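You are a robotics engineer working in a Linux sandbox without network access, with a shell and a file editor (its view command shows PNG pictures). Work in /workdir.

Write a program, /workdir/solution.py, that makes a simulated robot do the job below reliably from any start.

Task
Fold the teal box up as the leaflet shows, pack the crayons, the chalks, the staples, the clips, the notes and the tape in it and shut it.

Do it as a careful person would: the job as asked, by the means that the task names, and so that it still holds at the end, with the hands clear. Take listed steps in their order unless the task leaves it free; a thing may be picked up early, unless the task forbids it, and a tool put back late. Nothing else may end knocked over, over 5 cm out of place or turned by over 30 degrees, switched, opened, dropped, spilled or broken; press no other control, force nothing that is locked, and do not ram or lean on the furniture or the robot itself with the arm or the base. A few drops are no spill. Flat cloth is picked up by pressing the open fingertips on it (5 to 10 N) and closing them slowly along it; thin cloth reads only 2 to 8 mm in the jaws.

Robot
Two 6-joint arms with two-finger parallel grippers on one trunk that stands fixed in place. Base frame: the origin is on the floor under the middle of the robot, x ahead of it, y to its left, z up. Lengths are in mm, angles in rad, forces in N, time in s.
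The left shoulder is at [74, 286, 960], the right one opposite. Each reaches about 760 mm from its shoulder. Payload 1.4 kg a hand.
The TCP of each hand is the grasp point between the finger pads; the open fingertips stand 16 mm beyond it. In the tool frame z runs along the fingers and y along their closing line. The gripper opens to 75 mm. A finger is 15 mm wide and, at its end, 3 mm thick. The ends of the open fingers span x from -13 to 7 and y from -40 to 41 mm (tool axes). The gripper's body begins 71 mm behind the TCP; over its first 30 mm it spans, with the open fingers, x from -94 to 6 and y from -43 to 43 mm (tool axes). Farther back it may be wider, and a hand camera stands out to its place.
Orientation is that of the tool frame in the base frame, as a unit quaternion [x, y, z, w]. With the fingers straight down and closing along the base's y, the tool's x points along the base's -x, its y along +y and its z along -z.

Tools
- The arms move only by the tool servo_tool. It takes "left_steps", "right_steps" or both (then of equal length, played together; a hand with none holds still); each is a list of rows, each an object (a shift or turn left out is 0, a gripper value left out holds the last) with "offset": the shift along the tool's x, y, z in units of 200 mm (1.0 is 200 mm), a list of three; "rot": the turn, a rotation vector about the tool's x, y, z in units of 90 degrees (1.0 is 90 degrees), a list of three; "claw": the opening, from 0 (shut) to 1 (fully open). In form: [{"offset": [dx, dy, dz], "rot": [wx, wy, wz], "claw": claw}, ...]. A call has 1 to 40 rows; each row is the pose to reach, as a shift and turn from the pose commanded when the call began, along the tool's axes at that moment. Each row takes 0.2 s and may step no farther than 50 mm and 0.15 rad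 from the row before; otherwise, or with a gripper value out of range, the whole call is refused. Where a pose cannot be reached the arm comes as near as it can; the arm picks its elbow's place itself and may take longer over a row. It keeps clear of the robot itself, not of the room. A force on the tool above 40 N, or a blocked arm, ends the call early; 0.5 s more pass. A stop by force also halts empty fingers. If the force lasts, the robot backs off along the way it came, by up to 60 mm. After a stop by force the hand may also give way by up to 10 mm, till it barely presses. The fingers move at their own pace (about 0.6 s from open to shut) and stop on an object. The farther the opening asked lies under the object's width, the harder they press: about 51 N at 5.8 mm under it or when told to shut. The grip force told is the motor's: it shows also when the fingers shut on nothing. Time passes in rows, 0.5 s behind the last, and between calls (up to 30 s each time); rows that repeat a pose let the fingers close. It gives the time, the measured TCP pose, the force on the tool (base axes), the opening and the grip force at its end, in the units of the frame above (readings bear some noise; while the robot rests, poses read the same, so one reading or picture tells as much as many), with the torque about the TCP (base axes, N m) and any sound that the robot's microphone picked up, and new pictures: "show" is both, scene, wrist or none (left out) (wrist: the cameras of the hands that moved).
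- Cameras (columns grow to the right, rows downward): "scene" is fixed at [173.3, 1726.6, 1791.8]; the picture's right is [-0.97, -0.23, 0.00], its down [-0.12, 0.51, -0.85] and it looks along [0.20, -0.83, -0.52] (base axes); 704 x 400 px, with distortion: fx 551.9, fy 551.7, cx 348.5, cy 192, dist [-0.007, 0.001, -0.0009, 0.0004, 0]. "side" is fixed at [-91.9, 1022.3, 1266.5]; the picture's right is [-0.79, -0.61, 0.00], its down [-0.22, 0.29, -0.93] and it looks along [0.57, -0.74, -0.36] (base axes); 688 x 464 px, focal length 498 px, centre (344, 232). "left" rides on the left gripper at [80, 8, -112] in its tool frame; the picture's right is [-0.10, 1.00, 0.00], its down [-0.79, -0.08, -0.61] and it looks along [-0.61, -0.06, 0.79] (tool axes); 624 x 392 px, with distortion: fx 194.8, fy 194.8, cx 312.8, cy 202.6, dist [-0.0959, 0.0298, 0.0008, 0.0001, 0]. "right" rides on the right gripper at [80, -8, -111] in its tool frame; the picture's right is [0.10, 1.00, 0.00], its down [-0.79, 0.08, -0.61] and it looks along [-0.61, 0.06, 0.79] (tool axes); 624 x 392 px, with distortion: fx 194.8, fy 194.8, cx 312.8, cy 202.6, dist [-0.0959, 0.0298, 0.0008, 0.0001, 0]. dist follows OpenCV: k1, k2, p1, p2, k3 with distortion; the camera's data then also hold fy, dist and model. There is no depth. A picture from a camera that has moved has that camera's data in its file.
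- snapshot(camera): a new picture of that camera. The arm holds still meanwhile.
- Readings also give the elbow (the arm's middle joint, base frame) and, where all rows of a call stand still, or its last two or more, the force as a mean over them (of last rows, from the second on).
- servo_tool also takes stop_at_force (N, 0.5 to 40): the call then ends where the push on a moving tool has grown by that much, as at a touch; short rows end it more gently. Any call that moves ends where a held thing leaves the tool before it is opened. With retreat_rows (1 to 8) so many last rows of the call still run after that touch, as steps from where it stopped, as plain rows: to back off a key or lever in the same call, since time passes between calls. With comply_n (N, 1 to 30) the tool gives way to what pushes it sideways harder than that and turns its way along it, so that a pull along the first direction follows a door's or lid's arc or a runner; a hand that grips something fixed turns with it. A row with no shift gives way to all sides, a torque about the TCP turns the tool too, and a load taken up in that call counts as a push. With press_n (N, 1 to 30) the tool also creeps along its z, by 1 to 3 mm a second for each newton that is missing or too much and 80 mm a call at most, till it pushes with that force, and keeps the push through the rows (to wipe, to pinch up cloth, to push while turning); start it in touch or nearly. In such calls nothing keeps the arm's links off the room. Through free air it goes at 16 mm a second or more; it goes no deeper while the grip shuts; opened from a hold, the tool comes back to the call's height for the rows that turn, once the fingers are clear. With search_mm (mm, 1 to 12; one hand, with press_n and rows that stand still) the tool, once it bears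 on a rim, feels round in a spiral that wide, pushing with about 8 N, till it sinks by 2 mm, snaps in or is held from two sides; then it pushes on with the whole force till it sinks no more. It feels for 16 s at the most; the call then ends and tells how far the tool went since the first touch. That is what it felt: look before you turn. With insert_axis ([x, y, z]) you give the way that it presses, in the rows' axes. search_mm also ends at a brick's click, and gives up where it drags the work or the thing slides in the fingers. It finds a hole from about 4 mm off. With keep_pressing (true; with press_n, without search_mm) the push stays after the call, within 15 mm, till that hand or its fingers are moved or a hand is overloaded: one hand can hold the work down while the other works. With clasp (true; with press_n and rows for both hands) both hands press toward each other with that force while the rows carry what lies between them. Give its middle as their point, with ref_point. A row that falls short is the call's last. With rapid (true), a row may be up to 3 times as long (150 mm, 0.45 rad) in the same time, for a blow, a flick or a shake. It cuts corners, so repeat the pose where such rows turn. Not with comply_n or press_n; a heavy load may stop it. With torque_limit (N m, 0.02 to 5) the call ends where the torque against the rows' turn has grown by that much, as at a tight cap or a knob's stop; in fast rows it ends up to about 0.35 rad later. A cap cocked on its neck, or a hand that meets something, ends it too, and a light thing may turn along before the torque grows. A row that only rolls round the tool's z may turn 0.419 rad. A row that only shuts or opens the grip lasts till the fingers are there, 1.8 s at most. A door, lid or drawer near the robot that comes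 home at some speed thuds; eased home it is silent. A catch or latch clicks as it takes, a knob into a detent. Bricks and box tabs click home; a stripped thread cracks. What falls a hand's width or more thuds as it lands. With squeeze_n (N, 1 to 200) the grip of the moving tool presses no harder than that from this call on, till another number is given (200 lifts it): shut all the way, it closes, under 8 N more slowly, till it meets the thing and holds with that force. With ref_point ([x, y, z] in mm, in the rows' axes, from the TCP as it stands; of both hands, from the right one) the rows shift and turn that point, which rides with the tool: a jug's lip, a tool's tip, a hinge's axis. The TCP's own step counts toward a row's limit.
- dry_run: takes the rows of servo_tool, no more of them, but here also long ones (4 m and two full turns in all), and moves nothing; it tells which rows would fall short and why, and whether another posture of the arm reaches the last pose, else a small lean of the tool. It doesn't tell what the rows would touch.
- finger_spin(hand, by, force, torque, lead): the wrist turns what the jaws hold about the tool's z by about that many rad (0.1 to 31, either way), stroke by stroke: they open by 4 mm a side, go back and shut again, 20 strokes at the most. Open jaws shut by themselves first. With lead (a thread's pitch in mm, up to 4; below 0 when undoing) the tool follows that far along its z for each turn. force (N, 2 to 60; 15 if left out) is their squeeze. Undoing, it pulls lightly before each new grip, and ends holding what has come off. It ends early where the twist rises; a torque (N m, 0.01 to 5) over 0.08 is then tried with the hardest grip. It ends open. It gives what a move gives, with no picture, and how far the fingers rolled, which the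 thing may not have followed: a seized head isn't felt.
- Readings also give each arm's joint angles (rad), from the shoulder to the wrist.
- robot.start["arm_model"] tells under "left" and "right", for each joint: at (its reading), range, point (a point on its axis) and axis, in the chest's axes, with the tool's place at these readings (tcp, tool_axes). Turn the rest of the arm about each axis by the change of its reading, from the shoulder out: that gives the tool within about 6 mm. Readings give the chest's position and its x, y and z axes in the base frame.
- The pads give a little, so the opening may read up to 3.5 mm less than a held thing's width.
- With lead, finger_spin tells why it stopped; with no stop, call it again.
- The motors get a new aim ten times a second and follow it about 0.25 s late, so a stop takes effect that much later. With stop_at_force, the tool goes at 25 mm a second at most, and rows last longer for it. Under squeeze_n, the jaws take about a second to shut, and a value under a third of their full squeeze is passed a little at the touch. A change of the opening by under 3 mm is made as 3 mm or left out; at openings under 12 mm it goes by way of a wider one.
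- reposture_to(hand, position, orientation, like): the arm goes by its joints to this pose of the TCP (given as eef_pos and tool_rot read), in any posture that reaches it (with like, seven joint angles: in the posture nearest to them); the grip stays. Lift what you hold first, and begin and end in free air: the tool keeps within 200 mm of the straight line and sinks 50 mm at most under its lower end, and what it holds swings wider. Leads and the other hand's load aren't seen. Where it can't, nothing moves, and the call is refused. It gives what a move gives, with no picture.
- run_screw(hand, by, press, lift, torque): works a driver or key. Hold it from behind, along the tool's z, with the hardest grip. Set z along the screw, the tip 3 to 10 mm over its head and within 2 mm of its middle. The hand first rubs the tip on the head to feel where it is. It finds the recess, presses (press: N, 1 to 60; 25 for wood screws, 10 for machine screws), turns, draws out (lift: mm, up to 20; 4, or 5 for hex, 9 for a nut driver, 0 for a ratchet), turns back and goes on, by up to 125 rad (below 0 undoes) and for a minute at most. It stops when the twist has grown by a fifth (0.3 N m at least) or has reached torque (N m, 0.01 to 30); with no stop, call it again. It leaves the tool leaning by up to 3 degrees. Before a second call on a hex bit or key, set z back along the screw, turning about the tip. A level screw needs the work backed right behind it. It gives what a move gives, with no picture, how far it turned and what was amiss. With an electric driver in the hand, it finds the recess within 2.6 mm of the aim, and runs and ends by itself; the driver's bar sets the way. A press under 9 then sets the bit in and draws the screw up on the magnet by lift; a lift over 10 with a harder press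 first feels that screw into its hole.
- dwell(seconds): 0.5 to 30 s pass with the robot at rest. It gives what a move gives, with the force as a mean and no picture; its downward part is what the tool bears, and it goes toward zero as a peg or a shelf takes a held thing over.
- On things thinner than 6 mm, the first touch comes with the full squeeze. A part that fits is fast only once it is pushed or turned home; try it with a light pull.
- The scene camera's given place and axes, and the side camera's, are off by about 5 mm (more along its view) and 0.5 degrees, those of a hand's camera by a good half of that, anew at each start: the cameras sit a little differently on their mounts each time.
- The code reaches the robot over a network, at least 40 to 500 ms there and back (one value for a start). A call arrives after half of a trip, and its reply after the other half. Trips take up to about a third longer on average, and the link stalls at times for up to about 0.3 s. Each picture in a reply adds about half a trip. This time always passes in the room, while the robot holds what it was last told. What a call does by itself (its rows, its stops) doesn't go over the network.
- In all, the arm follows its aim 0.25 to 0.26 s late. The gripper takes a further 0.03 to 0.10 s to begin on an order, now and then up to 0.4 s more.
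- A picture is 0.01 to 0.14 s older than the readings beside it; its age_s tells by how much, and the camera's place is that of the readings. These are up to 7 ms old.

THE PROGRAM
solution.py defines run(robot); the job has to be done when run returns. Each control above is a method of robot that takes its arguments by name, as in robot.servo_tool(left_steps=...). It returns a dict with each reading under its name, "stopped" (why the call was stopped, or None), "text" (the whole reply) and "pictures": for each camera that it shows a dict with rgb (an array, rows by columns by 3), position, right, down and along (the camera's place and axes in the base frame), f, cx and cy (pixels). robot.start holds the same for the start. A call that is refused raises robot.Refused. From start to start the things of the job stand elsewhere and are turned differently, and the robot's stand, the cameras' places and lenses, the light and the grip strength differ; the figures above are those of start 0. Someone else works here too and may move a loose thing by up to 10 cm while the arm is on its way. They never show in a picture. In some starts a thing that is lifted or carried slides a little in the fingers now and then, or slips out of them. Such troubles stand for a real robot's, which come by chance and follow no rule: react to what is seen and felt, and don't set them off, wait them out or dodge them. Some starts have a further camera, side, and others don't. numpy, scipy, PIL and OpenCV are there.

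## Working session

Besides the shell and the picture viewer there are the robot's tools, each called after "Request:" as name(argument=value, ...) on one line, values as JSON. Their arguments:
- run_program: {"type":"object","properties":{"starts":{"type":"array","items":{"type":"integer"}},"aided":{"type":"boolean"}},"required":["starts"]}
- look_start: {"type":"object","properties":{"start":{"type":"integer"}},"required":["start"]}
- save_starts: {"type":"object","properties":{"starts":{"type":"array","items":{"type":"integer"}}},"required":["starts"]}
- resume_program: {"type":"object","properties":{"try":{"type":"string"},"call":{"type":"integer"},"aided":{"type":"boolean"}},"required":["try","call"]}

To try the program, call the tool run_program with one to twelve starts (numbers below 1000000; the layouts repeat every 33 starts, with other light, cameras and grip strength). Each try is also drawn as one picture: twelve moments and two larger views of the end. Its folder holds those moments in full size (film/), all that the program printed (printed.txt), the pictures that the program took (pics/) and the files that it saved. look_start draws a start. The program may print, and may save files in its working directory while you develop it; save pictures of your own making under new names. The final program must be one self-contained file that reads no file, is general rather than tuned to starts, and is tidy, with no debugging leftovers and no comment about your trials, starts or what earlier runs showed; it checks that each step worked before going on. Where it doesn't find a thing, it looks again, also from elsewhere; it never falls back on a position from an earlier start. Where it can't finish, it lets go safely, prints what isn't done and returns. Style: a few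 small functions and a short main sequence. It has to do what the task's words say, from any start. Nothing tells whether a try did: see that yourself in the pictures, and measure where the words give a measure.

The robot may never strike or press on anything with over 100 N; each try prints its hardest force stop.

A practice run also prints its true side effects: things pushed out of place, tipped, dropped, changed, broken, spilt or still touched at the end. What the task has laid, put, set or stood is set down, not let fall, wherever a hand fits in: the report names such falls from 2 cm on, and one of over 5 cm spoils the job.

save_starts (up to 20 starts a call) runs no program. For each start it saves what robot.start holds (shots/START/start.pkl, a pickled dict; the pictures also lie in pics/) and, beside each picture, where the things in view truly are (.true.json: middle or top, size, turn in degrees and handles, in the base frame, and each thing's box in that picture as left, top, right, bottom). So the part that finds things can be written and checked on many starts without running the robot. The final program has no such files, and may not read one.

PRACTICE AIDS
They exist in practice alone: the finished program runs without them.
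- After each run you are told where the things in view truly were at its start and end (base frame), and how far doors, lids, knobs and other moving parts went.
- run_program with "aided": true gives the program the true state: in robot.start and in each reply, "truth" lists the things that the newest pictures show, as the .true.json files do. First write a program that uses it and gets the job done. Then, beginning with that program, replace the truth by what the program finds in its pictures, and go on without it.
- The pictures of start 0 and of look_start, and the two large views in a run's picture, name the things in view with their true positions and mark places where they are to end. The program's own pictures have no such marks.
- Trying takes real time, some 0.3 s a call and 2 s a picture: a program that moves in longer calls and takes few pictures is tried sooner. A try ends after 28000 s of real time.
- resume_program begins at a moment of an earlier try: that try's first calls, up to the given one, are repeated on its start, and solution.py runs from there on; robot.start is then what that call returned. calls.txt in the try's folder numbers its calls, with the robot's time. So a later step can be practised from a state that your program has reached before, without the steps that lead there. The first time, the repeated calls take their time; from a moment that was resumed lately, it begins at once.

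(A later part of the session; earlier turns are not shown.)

```bash
cd /workdir; for s in 24 4; do grep -E "^[0-9]+ roll |choose hold" runs/094_start$s/log.txt | awk '/roll/{n++} n>=1&&n<=5 || /choose/&&n==0' | tail -6 | cut -c1-200; done; python3 - <<'E'
import cv2,numpy as np,glob,re
rows=[]
for run in ('094_start24','094_start4'):
    ns=[int(l.split()[0]) for l in open(f'runs/{run}/log.txt') if re.match(r'\d+ roll ',l)][:4]; ims=[]
    for n in ns:
        f=glob.glob(f'runs/{run}/k_{n}_*.jpg')[0]; im=cv2.imread(f)[60:280,220:400]; im=np.clip(im*1.5,0,255).astype(np.uint8)
        im=cv2.resize(im,None,fx=2,fy=2,interpolation=cv2.INTER_CUBIC); cv2.putText(im,f'{run[9:]} {n}',(5,20),0,.7,(0,255,255),2); ims.append(im)
    rows.append(np.hstack(ims))
cv2.imwrite('v/a.png',np.vstack(rows))
E
```

```text
384 roll l [ 40.8 -64.7   9.5] F [3.5 3.  7.3] o 8.6 fw:90 iw:109 rfe:90 wt:71 lbe:-43 ls:91 rs:92 box 393,199,741 162 t0
   left choose hold [55. -0.  3.] cost 12 8
   left choose hold [-55. -42.   3.] cost 11 8
   left choose hold [ -0. -75.  42.] cost 16 16
   left choose hold [ -0. -75.  42.] cost 16 16
   left choose hold [ -0. -75.  42.] cost 16 16
376 roll l [ 24.8 -69.   61.6] F [-3.4 -7.8  1.3] o 54.7 wt:54 iw:11 fw:91 rfe:108 lfe:98 rs:91 rbe:-45 box 398,324,741 171 t0
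378 roll l [ 26.1 -58.7  36.9] F [-1.2 -2.3  5. ] o 55.1 wt:88 iw:16 fw:91 rfe:90 rs:92 lfe:90 rbe:-45 box 398,324,741 171 t0
380 roll l [ 34.6 -57.7  20.5] F [-2.3 -2.9 -0.1] o 55.3 fw:70 wt:43 rfe:89 iw:6 rs:92 lfe:88 rbe:-45 box 398,324,741 171 t0
385 roll l [ 36.4 -66.1  10.7] F [ 0.4 -3.5  5.6] o 28.4 fw:68 rfe:89 wt:50 iw:8 rs:92 lfe:88 ls:90 box 397,314,741 171 t0
387 roll l [ 37.9 -69.9  19.9] F [ 2.   0.5 13.1] o 6.5 fw:80 wt:18 rfe:89 iw:2 rs:92 lfe:89 ls:90 box 397,314,741 171 t0
   left choose hold [ 0. 55.  3.] cost 14 11
```

View /workdir/v/a.png

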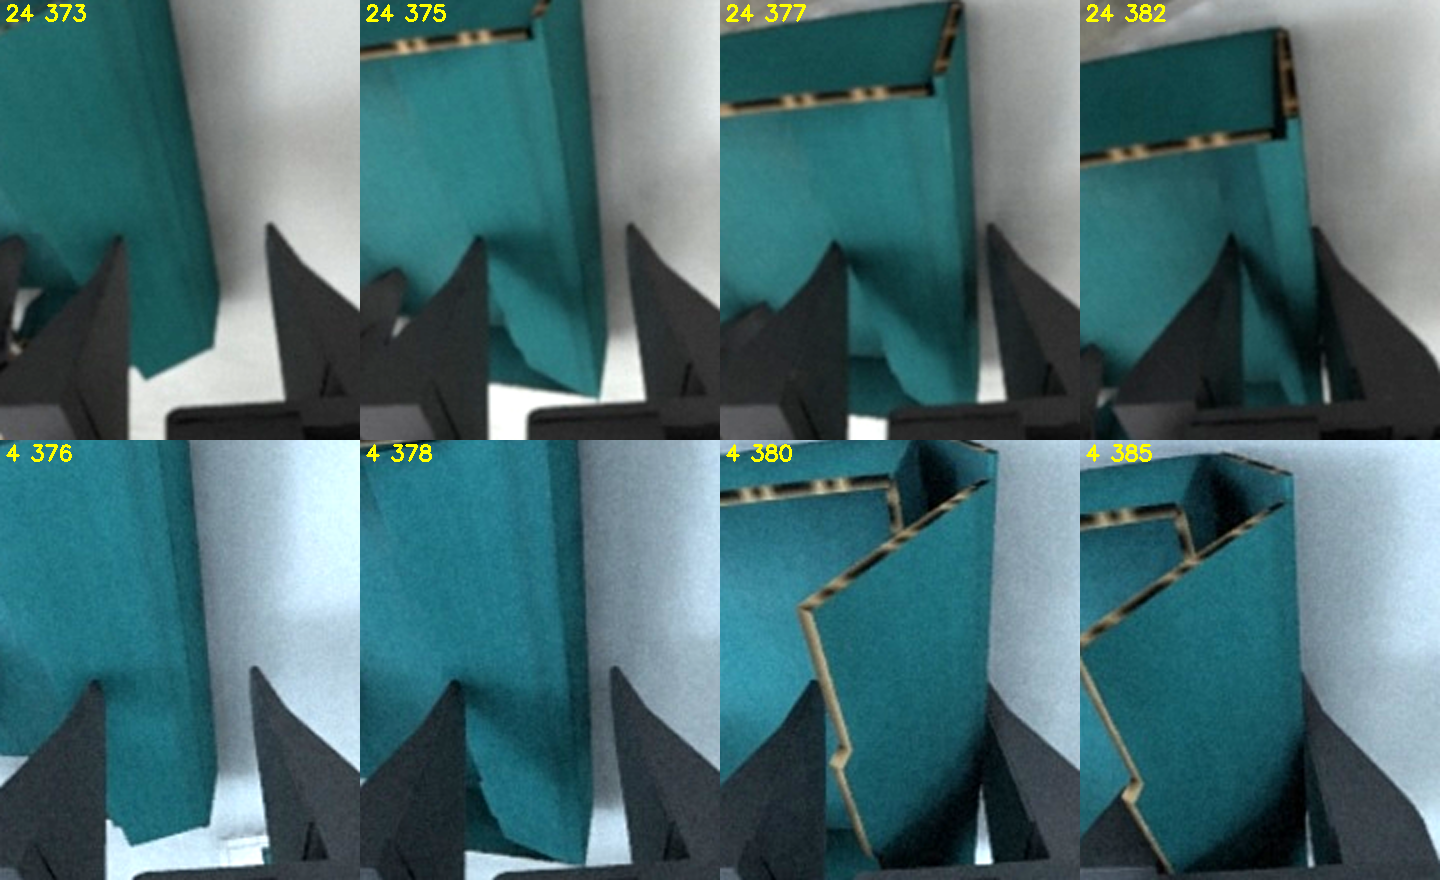

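```bash
cd /workdir; wc -l src/*.py; cat src/h_tray.py
```

```text
   102 src/a_geom.py
    83 src/b_view.py
   206 src/c_box.py
    61 src/c_things.py
   286 src/d_arm.py
   237 src/e_look.py
    61 src/e_map.py
   261 src/f_plan.py
   117 src/g_fold.py
   226 src/h_tray.py
   188 src/i_pack.py
   194 src/j_lid.py
    76 src/k_main.py
     6 src/z_dev.py
  2104 total
# ---------------------------------------------------------------- ears and walls

FINGERTIPS = np.array([(x, y, z) for xs, half, z in (((-7, 5), 3, 0), ((-28, 5), 8.7, -30)) for x in xs for y in (-half, half)])


def floor_points(rows):
    return np.array([(x, y, CARD) for x in (-55, 0, 55) for y in rows])


def behind_ear(job, name, yaw, angle):
    """The pose in which the shut fingertips touch the back of an ear at this angle, leaning so that they alone do."""
    side, outward = PANELS[name][:2]
    ear = job.panel(name, {name: angle, side: 90})
    ahead, hand = ear[:3, 2], pointing((0, 0, 0), yaw)
    reaches = apply(hand, FINGERTIPS) @ ahead
    hand = turn(np.cross(ahead, Z), heading([30, reaches[4:].max() - reaches[:4].max() + 2])) @ hand
    corners = apply(hand, FINGERTIPS[:4])
    middle = corners.mean(0)
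    height = np.interp(angle, (0, 60), (8.5, 17)) + middle[2] - corners[:, 2].min()
    depth = ((corners - middle) @ ahead).max()
    return shift(*apply(ear, (106.5 + height) * PANELS[side][1] + 113 * outward - depth * Z) - middle) @ hand


def ear_ways(job, name):
    """Hands for sweeping an ear.  They must touch it low down at first, or the side leans over and the ear jams."""
    yaws = range(0, 360, 20)
    poses = np.array([[behind_ear(job, name, yaw, angle) for angle in (-68, -20, 30, 90, 145)] for yaw in yaws])
    free = clearance(poses, 0, job.raised([name])).min(1)
    penalties = 60 * (1 + poses[:, :, 2, 2]).mean(1) + 2 * np.maximum(5 - free, 0)
    held = floor_points(-PANELS[name][1][1] * np.array([0, 42]))
    return Ways(yaws, poses, penalties, floor_points([-40, 40]), held=held, walls=job.raised()[::2])


def fold_ear(job, name, later=()):
    """Sweep an ear in with the shut fingertips, while the other hand holds the floor."""
    def sweep(yaw):
        start = job.angles[name]
        return [Aim(behind_ear(job, name, yaw, angle), 0, job.panel(name, {name: angle})[:3, 2] * np.clip((angle - start) / 10, 0, 1.8))
                for angle in np.linspace(start - 24, ends[0], 18)]

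    def step():
        ways = ear_ways(job, name)
        arrange(job, [ways, *later], 25)
        arm, yaw = hold_floor(job, ways, sweep, 70)
        aims = job.placed(sweep(yaw))
        job.move(arm, aims + aims[-1:] * 2, step=15)
        trace(job, arm, f'ear {yaw} {job.local(arm)[:3, 2].round(1)} {job.local(arm)[:3, 0].round(1)}')
        ends.pop(0)
        back = job.aims([behind_ear(job, name, yaw, angle) for angle in range(130, 49, -20)])
        job.move(arm, back + [Aim(shift(0, 0, 70) @ back[-1].pose)])
        park(job, arm)
        lift_off(job, job.other(arm))

    ends = [145, 151, 157, 160, 160]
    require(work_on(job, name, 66, step, 5), f'the {name} would not fold')


def lid_corners(job, changes={}):
    return apply(job.panel('lid', changes), [(x, y, 0) for x in (-102, 102) for y in (119, 270)])


def tipped(wall, angle):
    """The tray's pose when tipped over a wall's hinge."""
    outward = PANELS[wall][1]
    return turn(np.cross(Z, outward), angle, 74 * outward)


def tip_ways(job, wall, most):
    """Grips for tipping the tray.  They must be near the hinge, or the tray turns in the jaws."""
    outward, flat = PANELS[wall][1], job.raised(changes={wall: 0})
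    grips, penalties = side_grips(job, outward[1] * np.array([33, 44, 55]), range(-40, 41, 10), 36)
    poses = np.array([tipped(wall, angle) for angle in np.linspace(0, most, 4)]) @ grips[:, None]
    penalties += 4 * np.maximum(12 - clearance(poses[:, -1], 0, flat[(flat @ outward > 120) | (flat[:, 2] < 0)]), 0)
    penalties += np.maximum(50 - spots_at(grips, [-FINGER_END * Z])[:, 0] @ outward, 0) / 2.2
    footing = [(x, outward[1] * y, 0) for x in (-70, 70) for y in (0, 145)]
    return Ways(grips, poses, penalties, footing, down=5, swept=lid_corners(job, {'back wall': 0}))


def raise_wall(job, wall, most, wanted, later=()):
    """Take the tray by a side and tip it over a wall's hinge, so that the table bends the wall up."""
    def step():
        arrange(job, [tip_ways(job, wall, most), *later])
        arm, grip = choose(job, tip_ways(job, wall, most))
        grasp(job, arm, grip, 26, 200)
        route = [Aim(job.frame @ shift(0, 0, np.interp(angle, (0, 13, 30, 50), (0, 7, 7, 0))) @ tipped(wall, angle) @ grip,
                     0, -np.interp(angle, (30, 50), (2, 5)) * Z) for angle in np.linspace(0, most, 13)]
        job.move(arm, route + route[-1:] * 3)
        trace(job, arm, 'tip')
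        job.move(arm, [aim._replace(push=-2 * Z) for aim in route[::-2]] + job.aims([grip]))
        release(job, arm, 34)

    work_on(job, wall, wanted, step, 4)
    require(job.angles[wall] > 10, f'the {wall} would not rise')


# The front flap's way over the ears: the angles of its three creases, the hand's lean and gap, the push in and up.
RAISING = [(90, 20, 9, 8, 55, 8, -6), (91, 36, 9, 8, 55, 7, -8), (91, 54, 9, 10, 55, 5, -10), (91, 72, 10, 10, 55, 3, -12),
           (91, 88, 10, 6, 55, 2, -13)]
CURLING = [(91, 90, 25, 0, 44, 1, -16), (91, 85, 50, 0, 30, 0, -14), (91, 80, 80, 0, 14, 0, -10), (90, 90, 90, 0, 9, 0, -5)]
# For a flap that is bent already: the outer fingertip's y and z, the hand's lean and gap, the push in and up.
PROPPING = [(-128, 26, 35, 72, 0, 0), (-100, 28, 35, 72, 1, 0), (-78, 36, 35, 72, 9, 0), (-78, 36, 33, 50, 7, -4),
            (-78, 35, 20, 44, 4, -10), (-79, 34, 8, 44, 1, -13)]
FLAP = ['front wall', 'wall top', 'inner wall']
HANDS = list(itertools.product((1, -1), (0, 10, 20)))        # which way round the hand is, and its lean along the wall


def behind_flap(job, hand, wall, top, fold, lean, gap):
    """The pose with the inner fingertip behind the front flap's end, at these angles of its creases."""
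    flip, pitch = hand
    edge = apply(job.panel('inner wall', dict(zip(FLAP, (wall, top, fold)))), [-20 * flip, -169, 0])
    cos, sin = cos_sin(max(wall + top + fold, 100 - lean))
    tip = np.maximum(edge + 11 * np.array([0, cos, -sin]) - Y * 3 * (wall + top + fold < 190), [-np.inf, -np.inf, 13])
    return pointing(tip, 90, lean, 90 * flip) @ turn(Y, -pitch) @ shift(0, -flip * gap / 2, 0)


def before_wall(hand, y, z, lean, gap):
    """The pose with the outer fingertip at a point in front of the wall."""
    flip, pitch = hand
    return pointing([-20 * flip, y, z], 90, lean, 90 * flip) @ turn(Y, -pitch) @ shift(0, flip * gap / 2, 0)


def astride(hand, rock=0):
    """The pose with the jaws deep down on both sides of the double wall."""
    flip, pitch = hand
    return pointing([-10 * flip, -68, 16], 90, 0, 90 * flip) @ turn(Y, -pitch) @ turn(Y, -rock, -15 * Z)


def roll_path(job, hand):
    """The aims that take the front flap from where it stands to where it is shut."""
    wall, top, fold = (job.angles[name] for name in FLAP)
    rows = [(wall - 5, top, fold, 10, 55, -2, 0), (max(70, wall), top + 5, fold + 4, 10, 55, 4, -1), *RAISING, *CURLING]
    aims = [Aim(behind_flap(job, hand, *row[:5]), row[4], (0, *row[5:])) for row in rows]
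    propping = [Aim(before_wall(hand, *row[:4]), row[3], (0, *row[4:])) for row in PROPPING]
    return aims if top + fold < 38 else propping + aims[-len(CURLING):]


def roll_ways(job):
    rolling = np.array([[roll_path(job, hand)[index].pose for index in (0, 2, -4)] for hand in HANDS])
    held = np.array([(x, y, CARD) for x in (-45, 0, 45) for y in (30, 55)])
    return Ways(HANDS, np.hstack([rolling, rock_ways().poses]), [5 - pitch / 4 for _, pitch in HANDS],
                floor_points([-74, 55]), 16, -0.6 * Y, held, job.raised()[::2])


def rock_ways():
    poses = np.array([[astride(hand, -12), astride(hand, 12)] for hand in HANDS])
    return Ways(HANDS, poses, [pitch / 4 for _, pitch in HANDS], floor_points([-74, 55]), down=21)


def top_ways():
    spots = np.array([turn(Y, tilt, np.array([0, -66, 50])) @ pointing([0, -66, 50], 90, 4, roll)
                      for tilt in range(-30, 31, 10) for roll in (0, 180)])
    return Ways(spots, spots[:, None], 60 * (1 + spots[:, 2, 2]), floor_points([-74, 0]), down=22)


def rock_in(job, arm, hand):
    """Squeeze the double wall and rock it downward, so that its tabs find their slots."""
    job.move(arm, job.aims([astride(hand)] * 6, 0), squeeze_n=24)
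    rocks = [astride(hand, rock) for rock in (0, 12, -12, 12, -12, 12, -12, 0) for _ in range(3)]
    job.move(arm, job.aims(rocks, 0, 21), step=10)
    trace(job, arm, 'rocked')
    job.move(arm, job.aims([astride(hand)] * 2) + job.aims([astride(hand)] * 4 + [shift(0, 0, 90) @ astride(hand)], 50),
             squeeze_n=200)


def steadied(arm, aim, axis):
    """An aim set back along an axis, since its downward push shifts the hand where the card gives way."""
    joints = arm.solve(aim.pose)[0]
    drift = (arm.tip(joints + arm.give(joints, aim.push * Z)) - arm.tip(joints))[:3, 3] @ axis
    return aim._replace(pose=shift(*-0.45 * drift * axis) @ aim.pose)


def roll_flap(job):
    """Roll the front flap over the ears with one finger and squeeze it shut against the other."""
    arrange(job, [roll_ways(job), top_ways()], 25)
    arm, hand = hold_floor(job, roll_ways(job), lambda hand: roll_path(job, hand), 45, 21)
    job.move(job.other(arm), [Aim(None, None, job.frame[:3, :3] @ [0, -3, -21])])
    aims = [steadied(arm, aim, job.frame[:3, 1]) for aim in job.placed(roll_path(job, hand))]
    for part in (aims[:-7], aims[-7:-5], aims[-5:-4], aims[-4:-2], aims[-2:] + [aims[-1]._replace(gap=0)] * 4):
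        job.move(arm, part + part[-1:], step=5, squeeze_n=200)
        trace(job, arm, 'roll')
    if 7 < arm.opening < 12:
        job.angles.update(dict.fromkeys(FLAP, 90))
        job.move(arm, [Aim(None, 20)] * 3 + job.aims([astride(hand)]), step=8)
        lift_off(job, job.other(arm))
        park(job, job.other(arm))
        return rock_in(job, arm, hand)
    job.move(arm, [Aim(None, 55)] * 3 + job.aims([shift(0, -10, 90) @ astride(hand)]), step=8)
    park(job, arm)
    lift_off(job, job.other(arm))


def seat_wall(job):
    """Press the double wall down on its top."""
    arrange(job, [top_ways()])
    arm, spot = choose(job, top_ways())
    hover(job, arm, spot, 0, 80)
    press(job, arm, spot, 0, 22)
    trace(job, arm, 'top')
    job.move(arm, job.aims([spot, shift(0, 0, 80) @ spot]))


def rock_again(job):
    arrange(job, [rock_ways(), top_ways()])
    arm, hand = choose(job, rock_ways())
    hover(job, arm, astride(hand), 40)
    job.move(arm, job.aims([astride(hand)]), step=8)
    rock_in(job, arm, hand)


def lock_wall(job):
    """Make the double front wall and work it down till its tabs click home."""
    def is_double():
        return job.clicks or sum(map(job.angles.get, FLAP)) > 240

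    sprung = itertools.product(range(12, 69, 8), range(0, 61, 10), (0, 25, 45, 65))
    guesses = [dict(zip(FLAP, angles)) for angles in (*sprung, (90, 90, 90))]
    for _ in range(8):
        attempt(job, rock_again if is_double() else roll_flap, job)
        if not job.clicks:
            review(job, guesses)
        if is_double():
            job.angles.update(dict.fromkeys([*FLAP, *SIDES, 'left front ear', 'right front ear'], 90))
            attempt(job, seat_wall, job)
        if job.clicks:
            return
    raise Failed('the front wall would not lock')
```

```bash
cd /workdir; cat src/g_fold.py; cat src/k_main.py src/z_dev.py; cat harness.py
```

```text
# ---------------------------------------------------------------- creasing a flap with one hand

LEAN, NIP = 50, 9


class Crease:
    """A way for the jaws to stand across a hinge: one finger on the flat card, the other beyond the flap's edge."""

    def __init__(self, name, along, flip, pitch):
        _, self.outward, distance, outline = PANELS[name]
        self.length = max(np.dot(outline, self.outward[:2])) - distance
        self.force = 2.1 * np.ptp(np.dot(outline, np.cross(Z, self.outward)[:2])) / self.length
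        self.hinge = self.outward * distance + abs(np.cross(Z, self.outward)) * along
        self.name, self.flip, self.pitch = name, flip, pitch

    def pose(self, inside, lean, gap, height=0):
        """The inner fingertip this far inside the hinge, the hand leaning inward over it."""
        cos, sin = cos_sin(lean)
        span, across = self.outward * cos + Z * sin, self.flip * np.cross(self.outward, Z)
        along = self.outward * sin - Z * cos
        axes = np.array([across, np.cross(along, across), along]).T @ turn(Y, -self.pitch)[:3, :3]
        corner = axes[:, 0] * (5 if self.pitch > 0 else -7 if self.pitch < 0 else 0)
        return pose(axes, self.hinge - self.outward * inside + Z * (CARD + height) + span * gap / 2 - corner)

    def stance(self, inside, angle, depth):
        """The lean and the gap at which the outer finger holds the flap at this angle, its edge that far up the pad."""
        cos, sin = cos_sin(angle)
        edge = np.array([inside + self.length * cos, self.length * sin - CARD / 2])
        face = edge - 9 * np.array([cos, sin]) + CARD / 2 * np.array([sin, -cos])
        lean = heading(edge) - np.degrees(np.arcsin(min(depth / norm(edge), 1)))
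        lean = np.clip(min(max(lean, angle - 90), heading(face)), -3, LEAN)
        crossing = (inside * sin + CARD) / np.sin(np.radians(angle - lean)) if angle > 90 + lean else 0
        return lean, max(edge @ cos_sin(lean), crossing)


def crease_ways(job, name):
    middle = 200 if 'wing' in name else 0
    options = [Crease(name, middle + along, flip, pitch)
               for along in (-16, 16) for flip in (1, -1) for pitch in range(-15, 36, 5)]
    poses = np.array([[way.pose(20, lean, 50) for lean in (-3, LEAN)] for way in options])
    free = clearance(poses, 50, job.raised([name, *(other for other in NAMES if PANELS[other][0] == name)])).min(1)
    footing = [way.hinge + way.outward * reach for way in (options[0], options[-1]) for reach in (15, -60)]
    return Ways(options, poses, [abs(way.pitch) for way in options] + 10 * np.maximum(10 - free, 0), footing, 27, PANELS[name][1])


def stand(job, arm, way, inside, lean, gap, force):
    """Set the inner finger down on the card and press."""
    hover(job, arm, way.pose(inside, lean, gap), gap, 45)
    press(job, arm, way.pose(inside, lean, gap), gap, force)


def let_go(job, arm, way, inside, held, free):
    """Let the flap spring back, going from one lean and gap to another about the inner finger, and lift the hand off."""
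    stances = np.linspace(held, free, 6)[1:]
    job.move(arm, [Aim(job.frame @ way.pose(inside, lean, gap), gap, -6 * Z) for lean, gap in stances])
    job.move(arm, job.aims([way.pose(inside, *free, height) for height in (0, 6, 70)]))


def pry(job, arm, way, extra, down=25):
    """Break a flat flap's crease: nip its cut edge against the finger on the card and rock the hand inward."""
    away = unit((way.hinge - apply(inv(job.frame), arm.shoulder)) * [1, 1, 0]) @ way.outward
    gap, lean = way.length + NIP + 5.5, -4 - 4 * max(away, 0) - extra       # the load tips the hand away from the shoulder
    stand(job, arm, way, NIP, lean, gap, down)
    job.move(arm, job.aims([way.pose(NIP, lean, gap - 5)] * 6, 0, down), squeeze_n=22)
    job.move(arm, job.aims([way.pose(NIP, lean, gap - 6) for lean in np.linspace(lean + 8, 32, 5)], 0, down))
    job.move(arm, job.aims([way.pose(NIP, LEAN, gap - 7)], 0, down), squeeze_n=2 * way.force)
    trace(job, arm, f'pry {away:.1f} {lean:.0f}')
    let_go(job, arm, way, NIP, (LEAN, gap - 7), (10, JAWS))


def flatten(job, arm, way, inside, seconds, force=28):
    """With the outer fingertip on the flap that leans far over, press it down onto the card and let it up again."""
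    def aim(angle, force):
        cos, sin = cos_sin(angle)
        radius = min(way.length - 7, inside * cos_sin(48)[1] / cos_sin(228 - angle)[1])
        tip = radius * np.array([cos, sin]) + CARD / 2 * np.array([sin, -cos - 1]) + [inside, 0]
        return job.placed([Aim(way.pose(inside, heading(tip), norm(tip)), norm(tip), -force * (Z + way.outward / 4))])[0]

    job.move(arm, [aim(angle, force) for angle in (138, 144, 150, 156, 162, 168, 174, 174, 174)], step=8, squeeze_n=200)
    job.wait(seconds)
    trace(job, arm, 'flat')
    job.move(arm, [aim(angle, force) for angle, force in ((165, 20), (150, 14), (135, 12))], step=8)


def fold_over(job, arm, way, most, seconds=0, down=24):
    """Stand one finger on the card and carry the raised flap over with the other, like a pair of compasses."""
    start = job.angles[way.name]
    depth = 12 if start > 50 else min(way.length * cos_sin(start)[1], 30)
    inside = max(spot for spot in range(10, int(way.length) + 7) if way.stance(spot, start, depth)[1] < JAWS - 7)
    lean, gap = way.stance(inside, start, depth)
    most = min(most, LEAN + np.degrees(np.arccos(max((4 - inside * cos_sin(LEAN)[0]) / way.length, -1))))
    stand(job, arm, way, inside, lean, JAWS, down)
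    stances = [(lean, opening) for opening in np.linspace(JAWS, gap, 5)]
    stances += [way.stance(inside, angle, depth) for angle in np.r_[start:most:6, [most] * 3]]
    job.move(arm, [Aim(job.frame @ way.pose(inside, lean, gap), max(gap - 4, 0), -down * Z)
                   for lean, gap in stances], squeeze_n=2.5 * way.force)
    trace(job, arm, f'fold {inside} {most:.0f} {stances[-1][0]:.0f} {stances[-1][1]:.0f}')
    if seconds:
        flatten(job, arm, way, inside, seconds)
    let_go(job, arm, way, inside, stances[-1], (max(lean, 3), JAWS))


def crease(job, name, wanted, later=(), tries=9):
    """Bend a flap of the flat card so far over that it comes to rest at the wanted angle."""
    def step():
        arrange(job, [crease_ways(job, flap) for flap in (name, *later)])
        arm, way = choose(job, crease_ways(job, name))
        trace(job, arm, f'choose way {way.flip} {way.pitch}')
        if job.angles[name] < 8:
            pry(job, arm, way, next(extras))
        elif job.angles[name] <= 50:
            fold_over(job, arm, way, 117)
        else:
            fold_over(job, arm, way, 132 if wanted > 75 else 126, 0 if wanted < 75 else 12)

    extras = itertools.cycle((0, 2.5, -2))
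    return work_on(job, name, wanted, step, tries)
# ---------------------------------------------------------------- the job

def get_bearings(job):
    """Find the blank, learn the arms' errors on it, map the table and find the things to pack."""
    find_blank(job)
    require(any(calibrate(job, reach) for reach in (620, 560, 500)), 'the box could not be measured')
    views = survey(job)
    map_table(job, views)
    job.things = {name: locate(views, name, BOARD) for name in THINGS}
    for name in THINGS:
        if job.things[name] is None:
            seek(job, name)


def fold_sides(job):
    """Raise the side that is easier to reach, as a handle for moving the box, and crease both till they stand."""
    for index in range(4):
        sides = sorted(SIDES, key=lambda name: costs(job, crease_ways(job, name), job.frame[None]).min())
        if any(job.angles[name] > 50 for name in SIDES) or crease(job, sides[index % 2], 51, tries=4):
            break
    for name in sorted(SIDES, key=job.angles.get, reverse=True):
        crease(job, name, 51)
        crease(job, name, 92, tries=3)
        require(job.angles[name] > 82, f'the {name} would not stand')


def fold_front(job):
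    for name in ('left front ear', 'right front ear'):
        fold_ear(job, name)
    raise_wall(job, 'front wall', 70, 24, [roll_ways(job)])


def fold_back(job):
    for name in ('left back ear', 'right back ear'):
        fold_ear(job, name)
    for name, wanted, later in (('left wing', 91, ['right wing', 'tuck']), ('right wing', 91, ['tuck']), ('tuck', 62, [])):
        crease(job, name, 51, later)
        crease(job, name, wanted, later, 4)
        require(job.angles[name] > wanted - 7, f'the {name} would not fold')
    raise_wall(job, 'back wall', 76, 18)


def pack_all(job):
    """Pack the things, the easiest first, with the box where the lid can be shut too."""
    steps = [lid_ways(job)] + [ways for ways in (pack_ways(job, name) for name in job.things) if ways.penalties.min() < AWKWARD]
    arrange(job, steps, 40, len(steps))
    while job.things:
        pack(job, min(job.things, key=lambda name: max(costs(job, pack_ways(job, name), job.frame[None]).min(), 20)))


def persist(job, step):
    """Do a step, taking it up again where a move was cut short."""
    for _ in range(4):
        try:
            return step(job)
        except (Stopped, job.robot.Refused):
            recover(job)
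    raise Failed('the arms were stopped again and again')


def run(robot):
    job = Job(robot)
    steps = {'finding the box and the things': get_bearings, 'folding the sides': fold_sides,
             'raising the front': fold_front, 'locking the front wall': lock_wall,
             'folding the back and the flaps of the lid': fold_back, 'packing': pack_all, 'shutting the lid': shut_lid}
    try:
        for title in list(steps):
            persist(job, steps[title])
            del steps[title]
        print('The box is folded, packed and shut.')
    except Failed as trouble:
        print(f'Given up, as {trouble}. Not done: {"; ".join(steps)}.')
        recover(job)
    for arm in job.arms:
        with contextlib.suppress(Stopped):
            park(job, arm)
def trace(*args):
    pass


def mark(*args):
    pass
import os; os.environ["OMP_NUM_THREADS"]=os.environ["OPENBLAS_NUM_THREADS"]="1"
import sys; sys.path.insert(0,'/workdir')
from dbg import *
def run(robot): full(robot)
```

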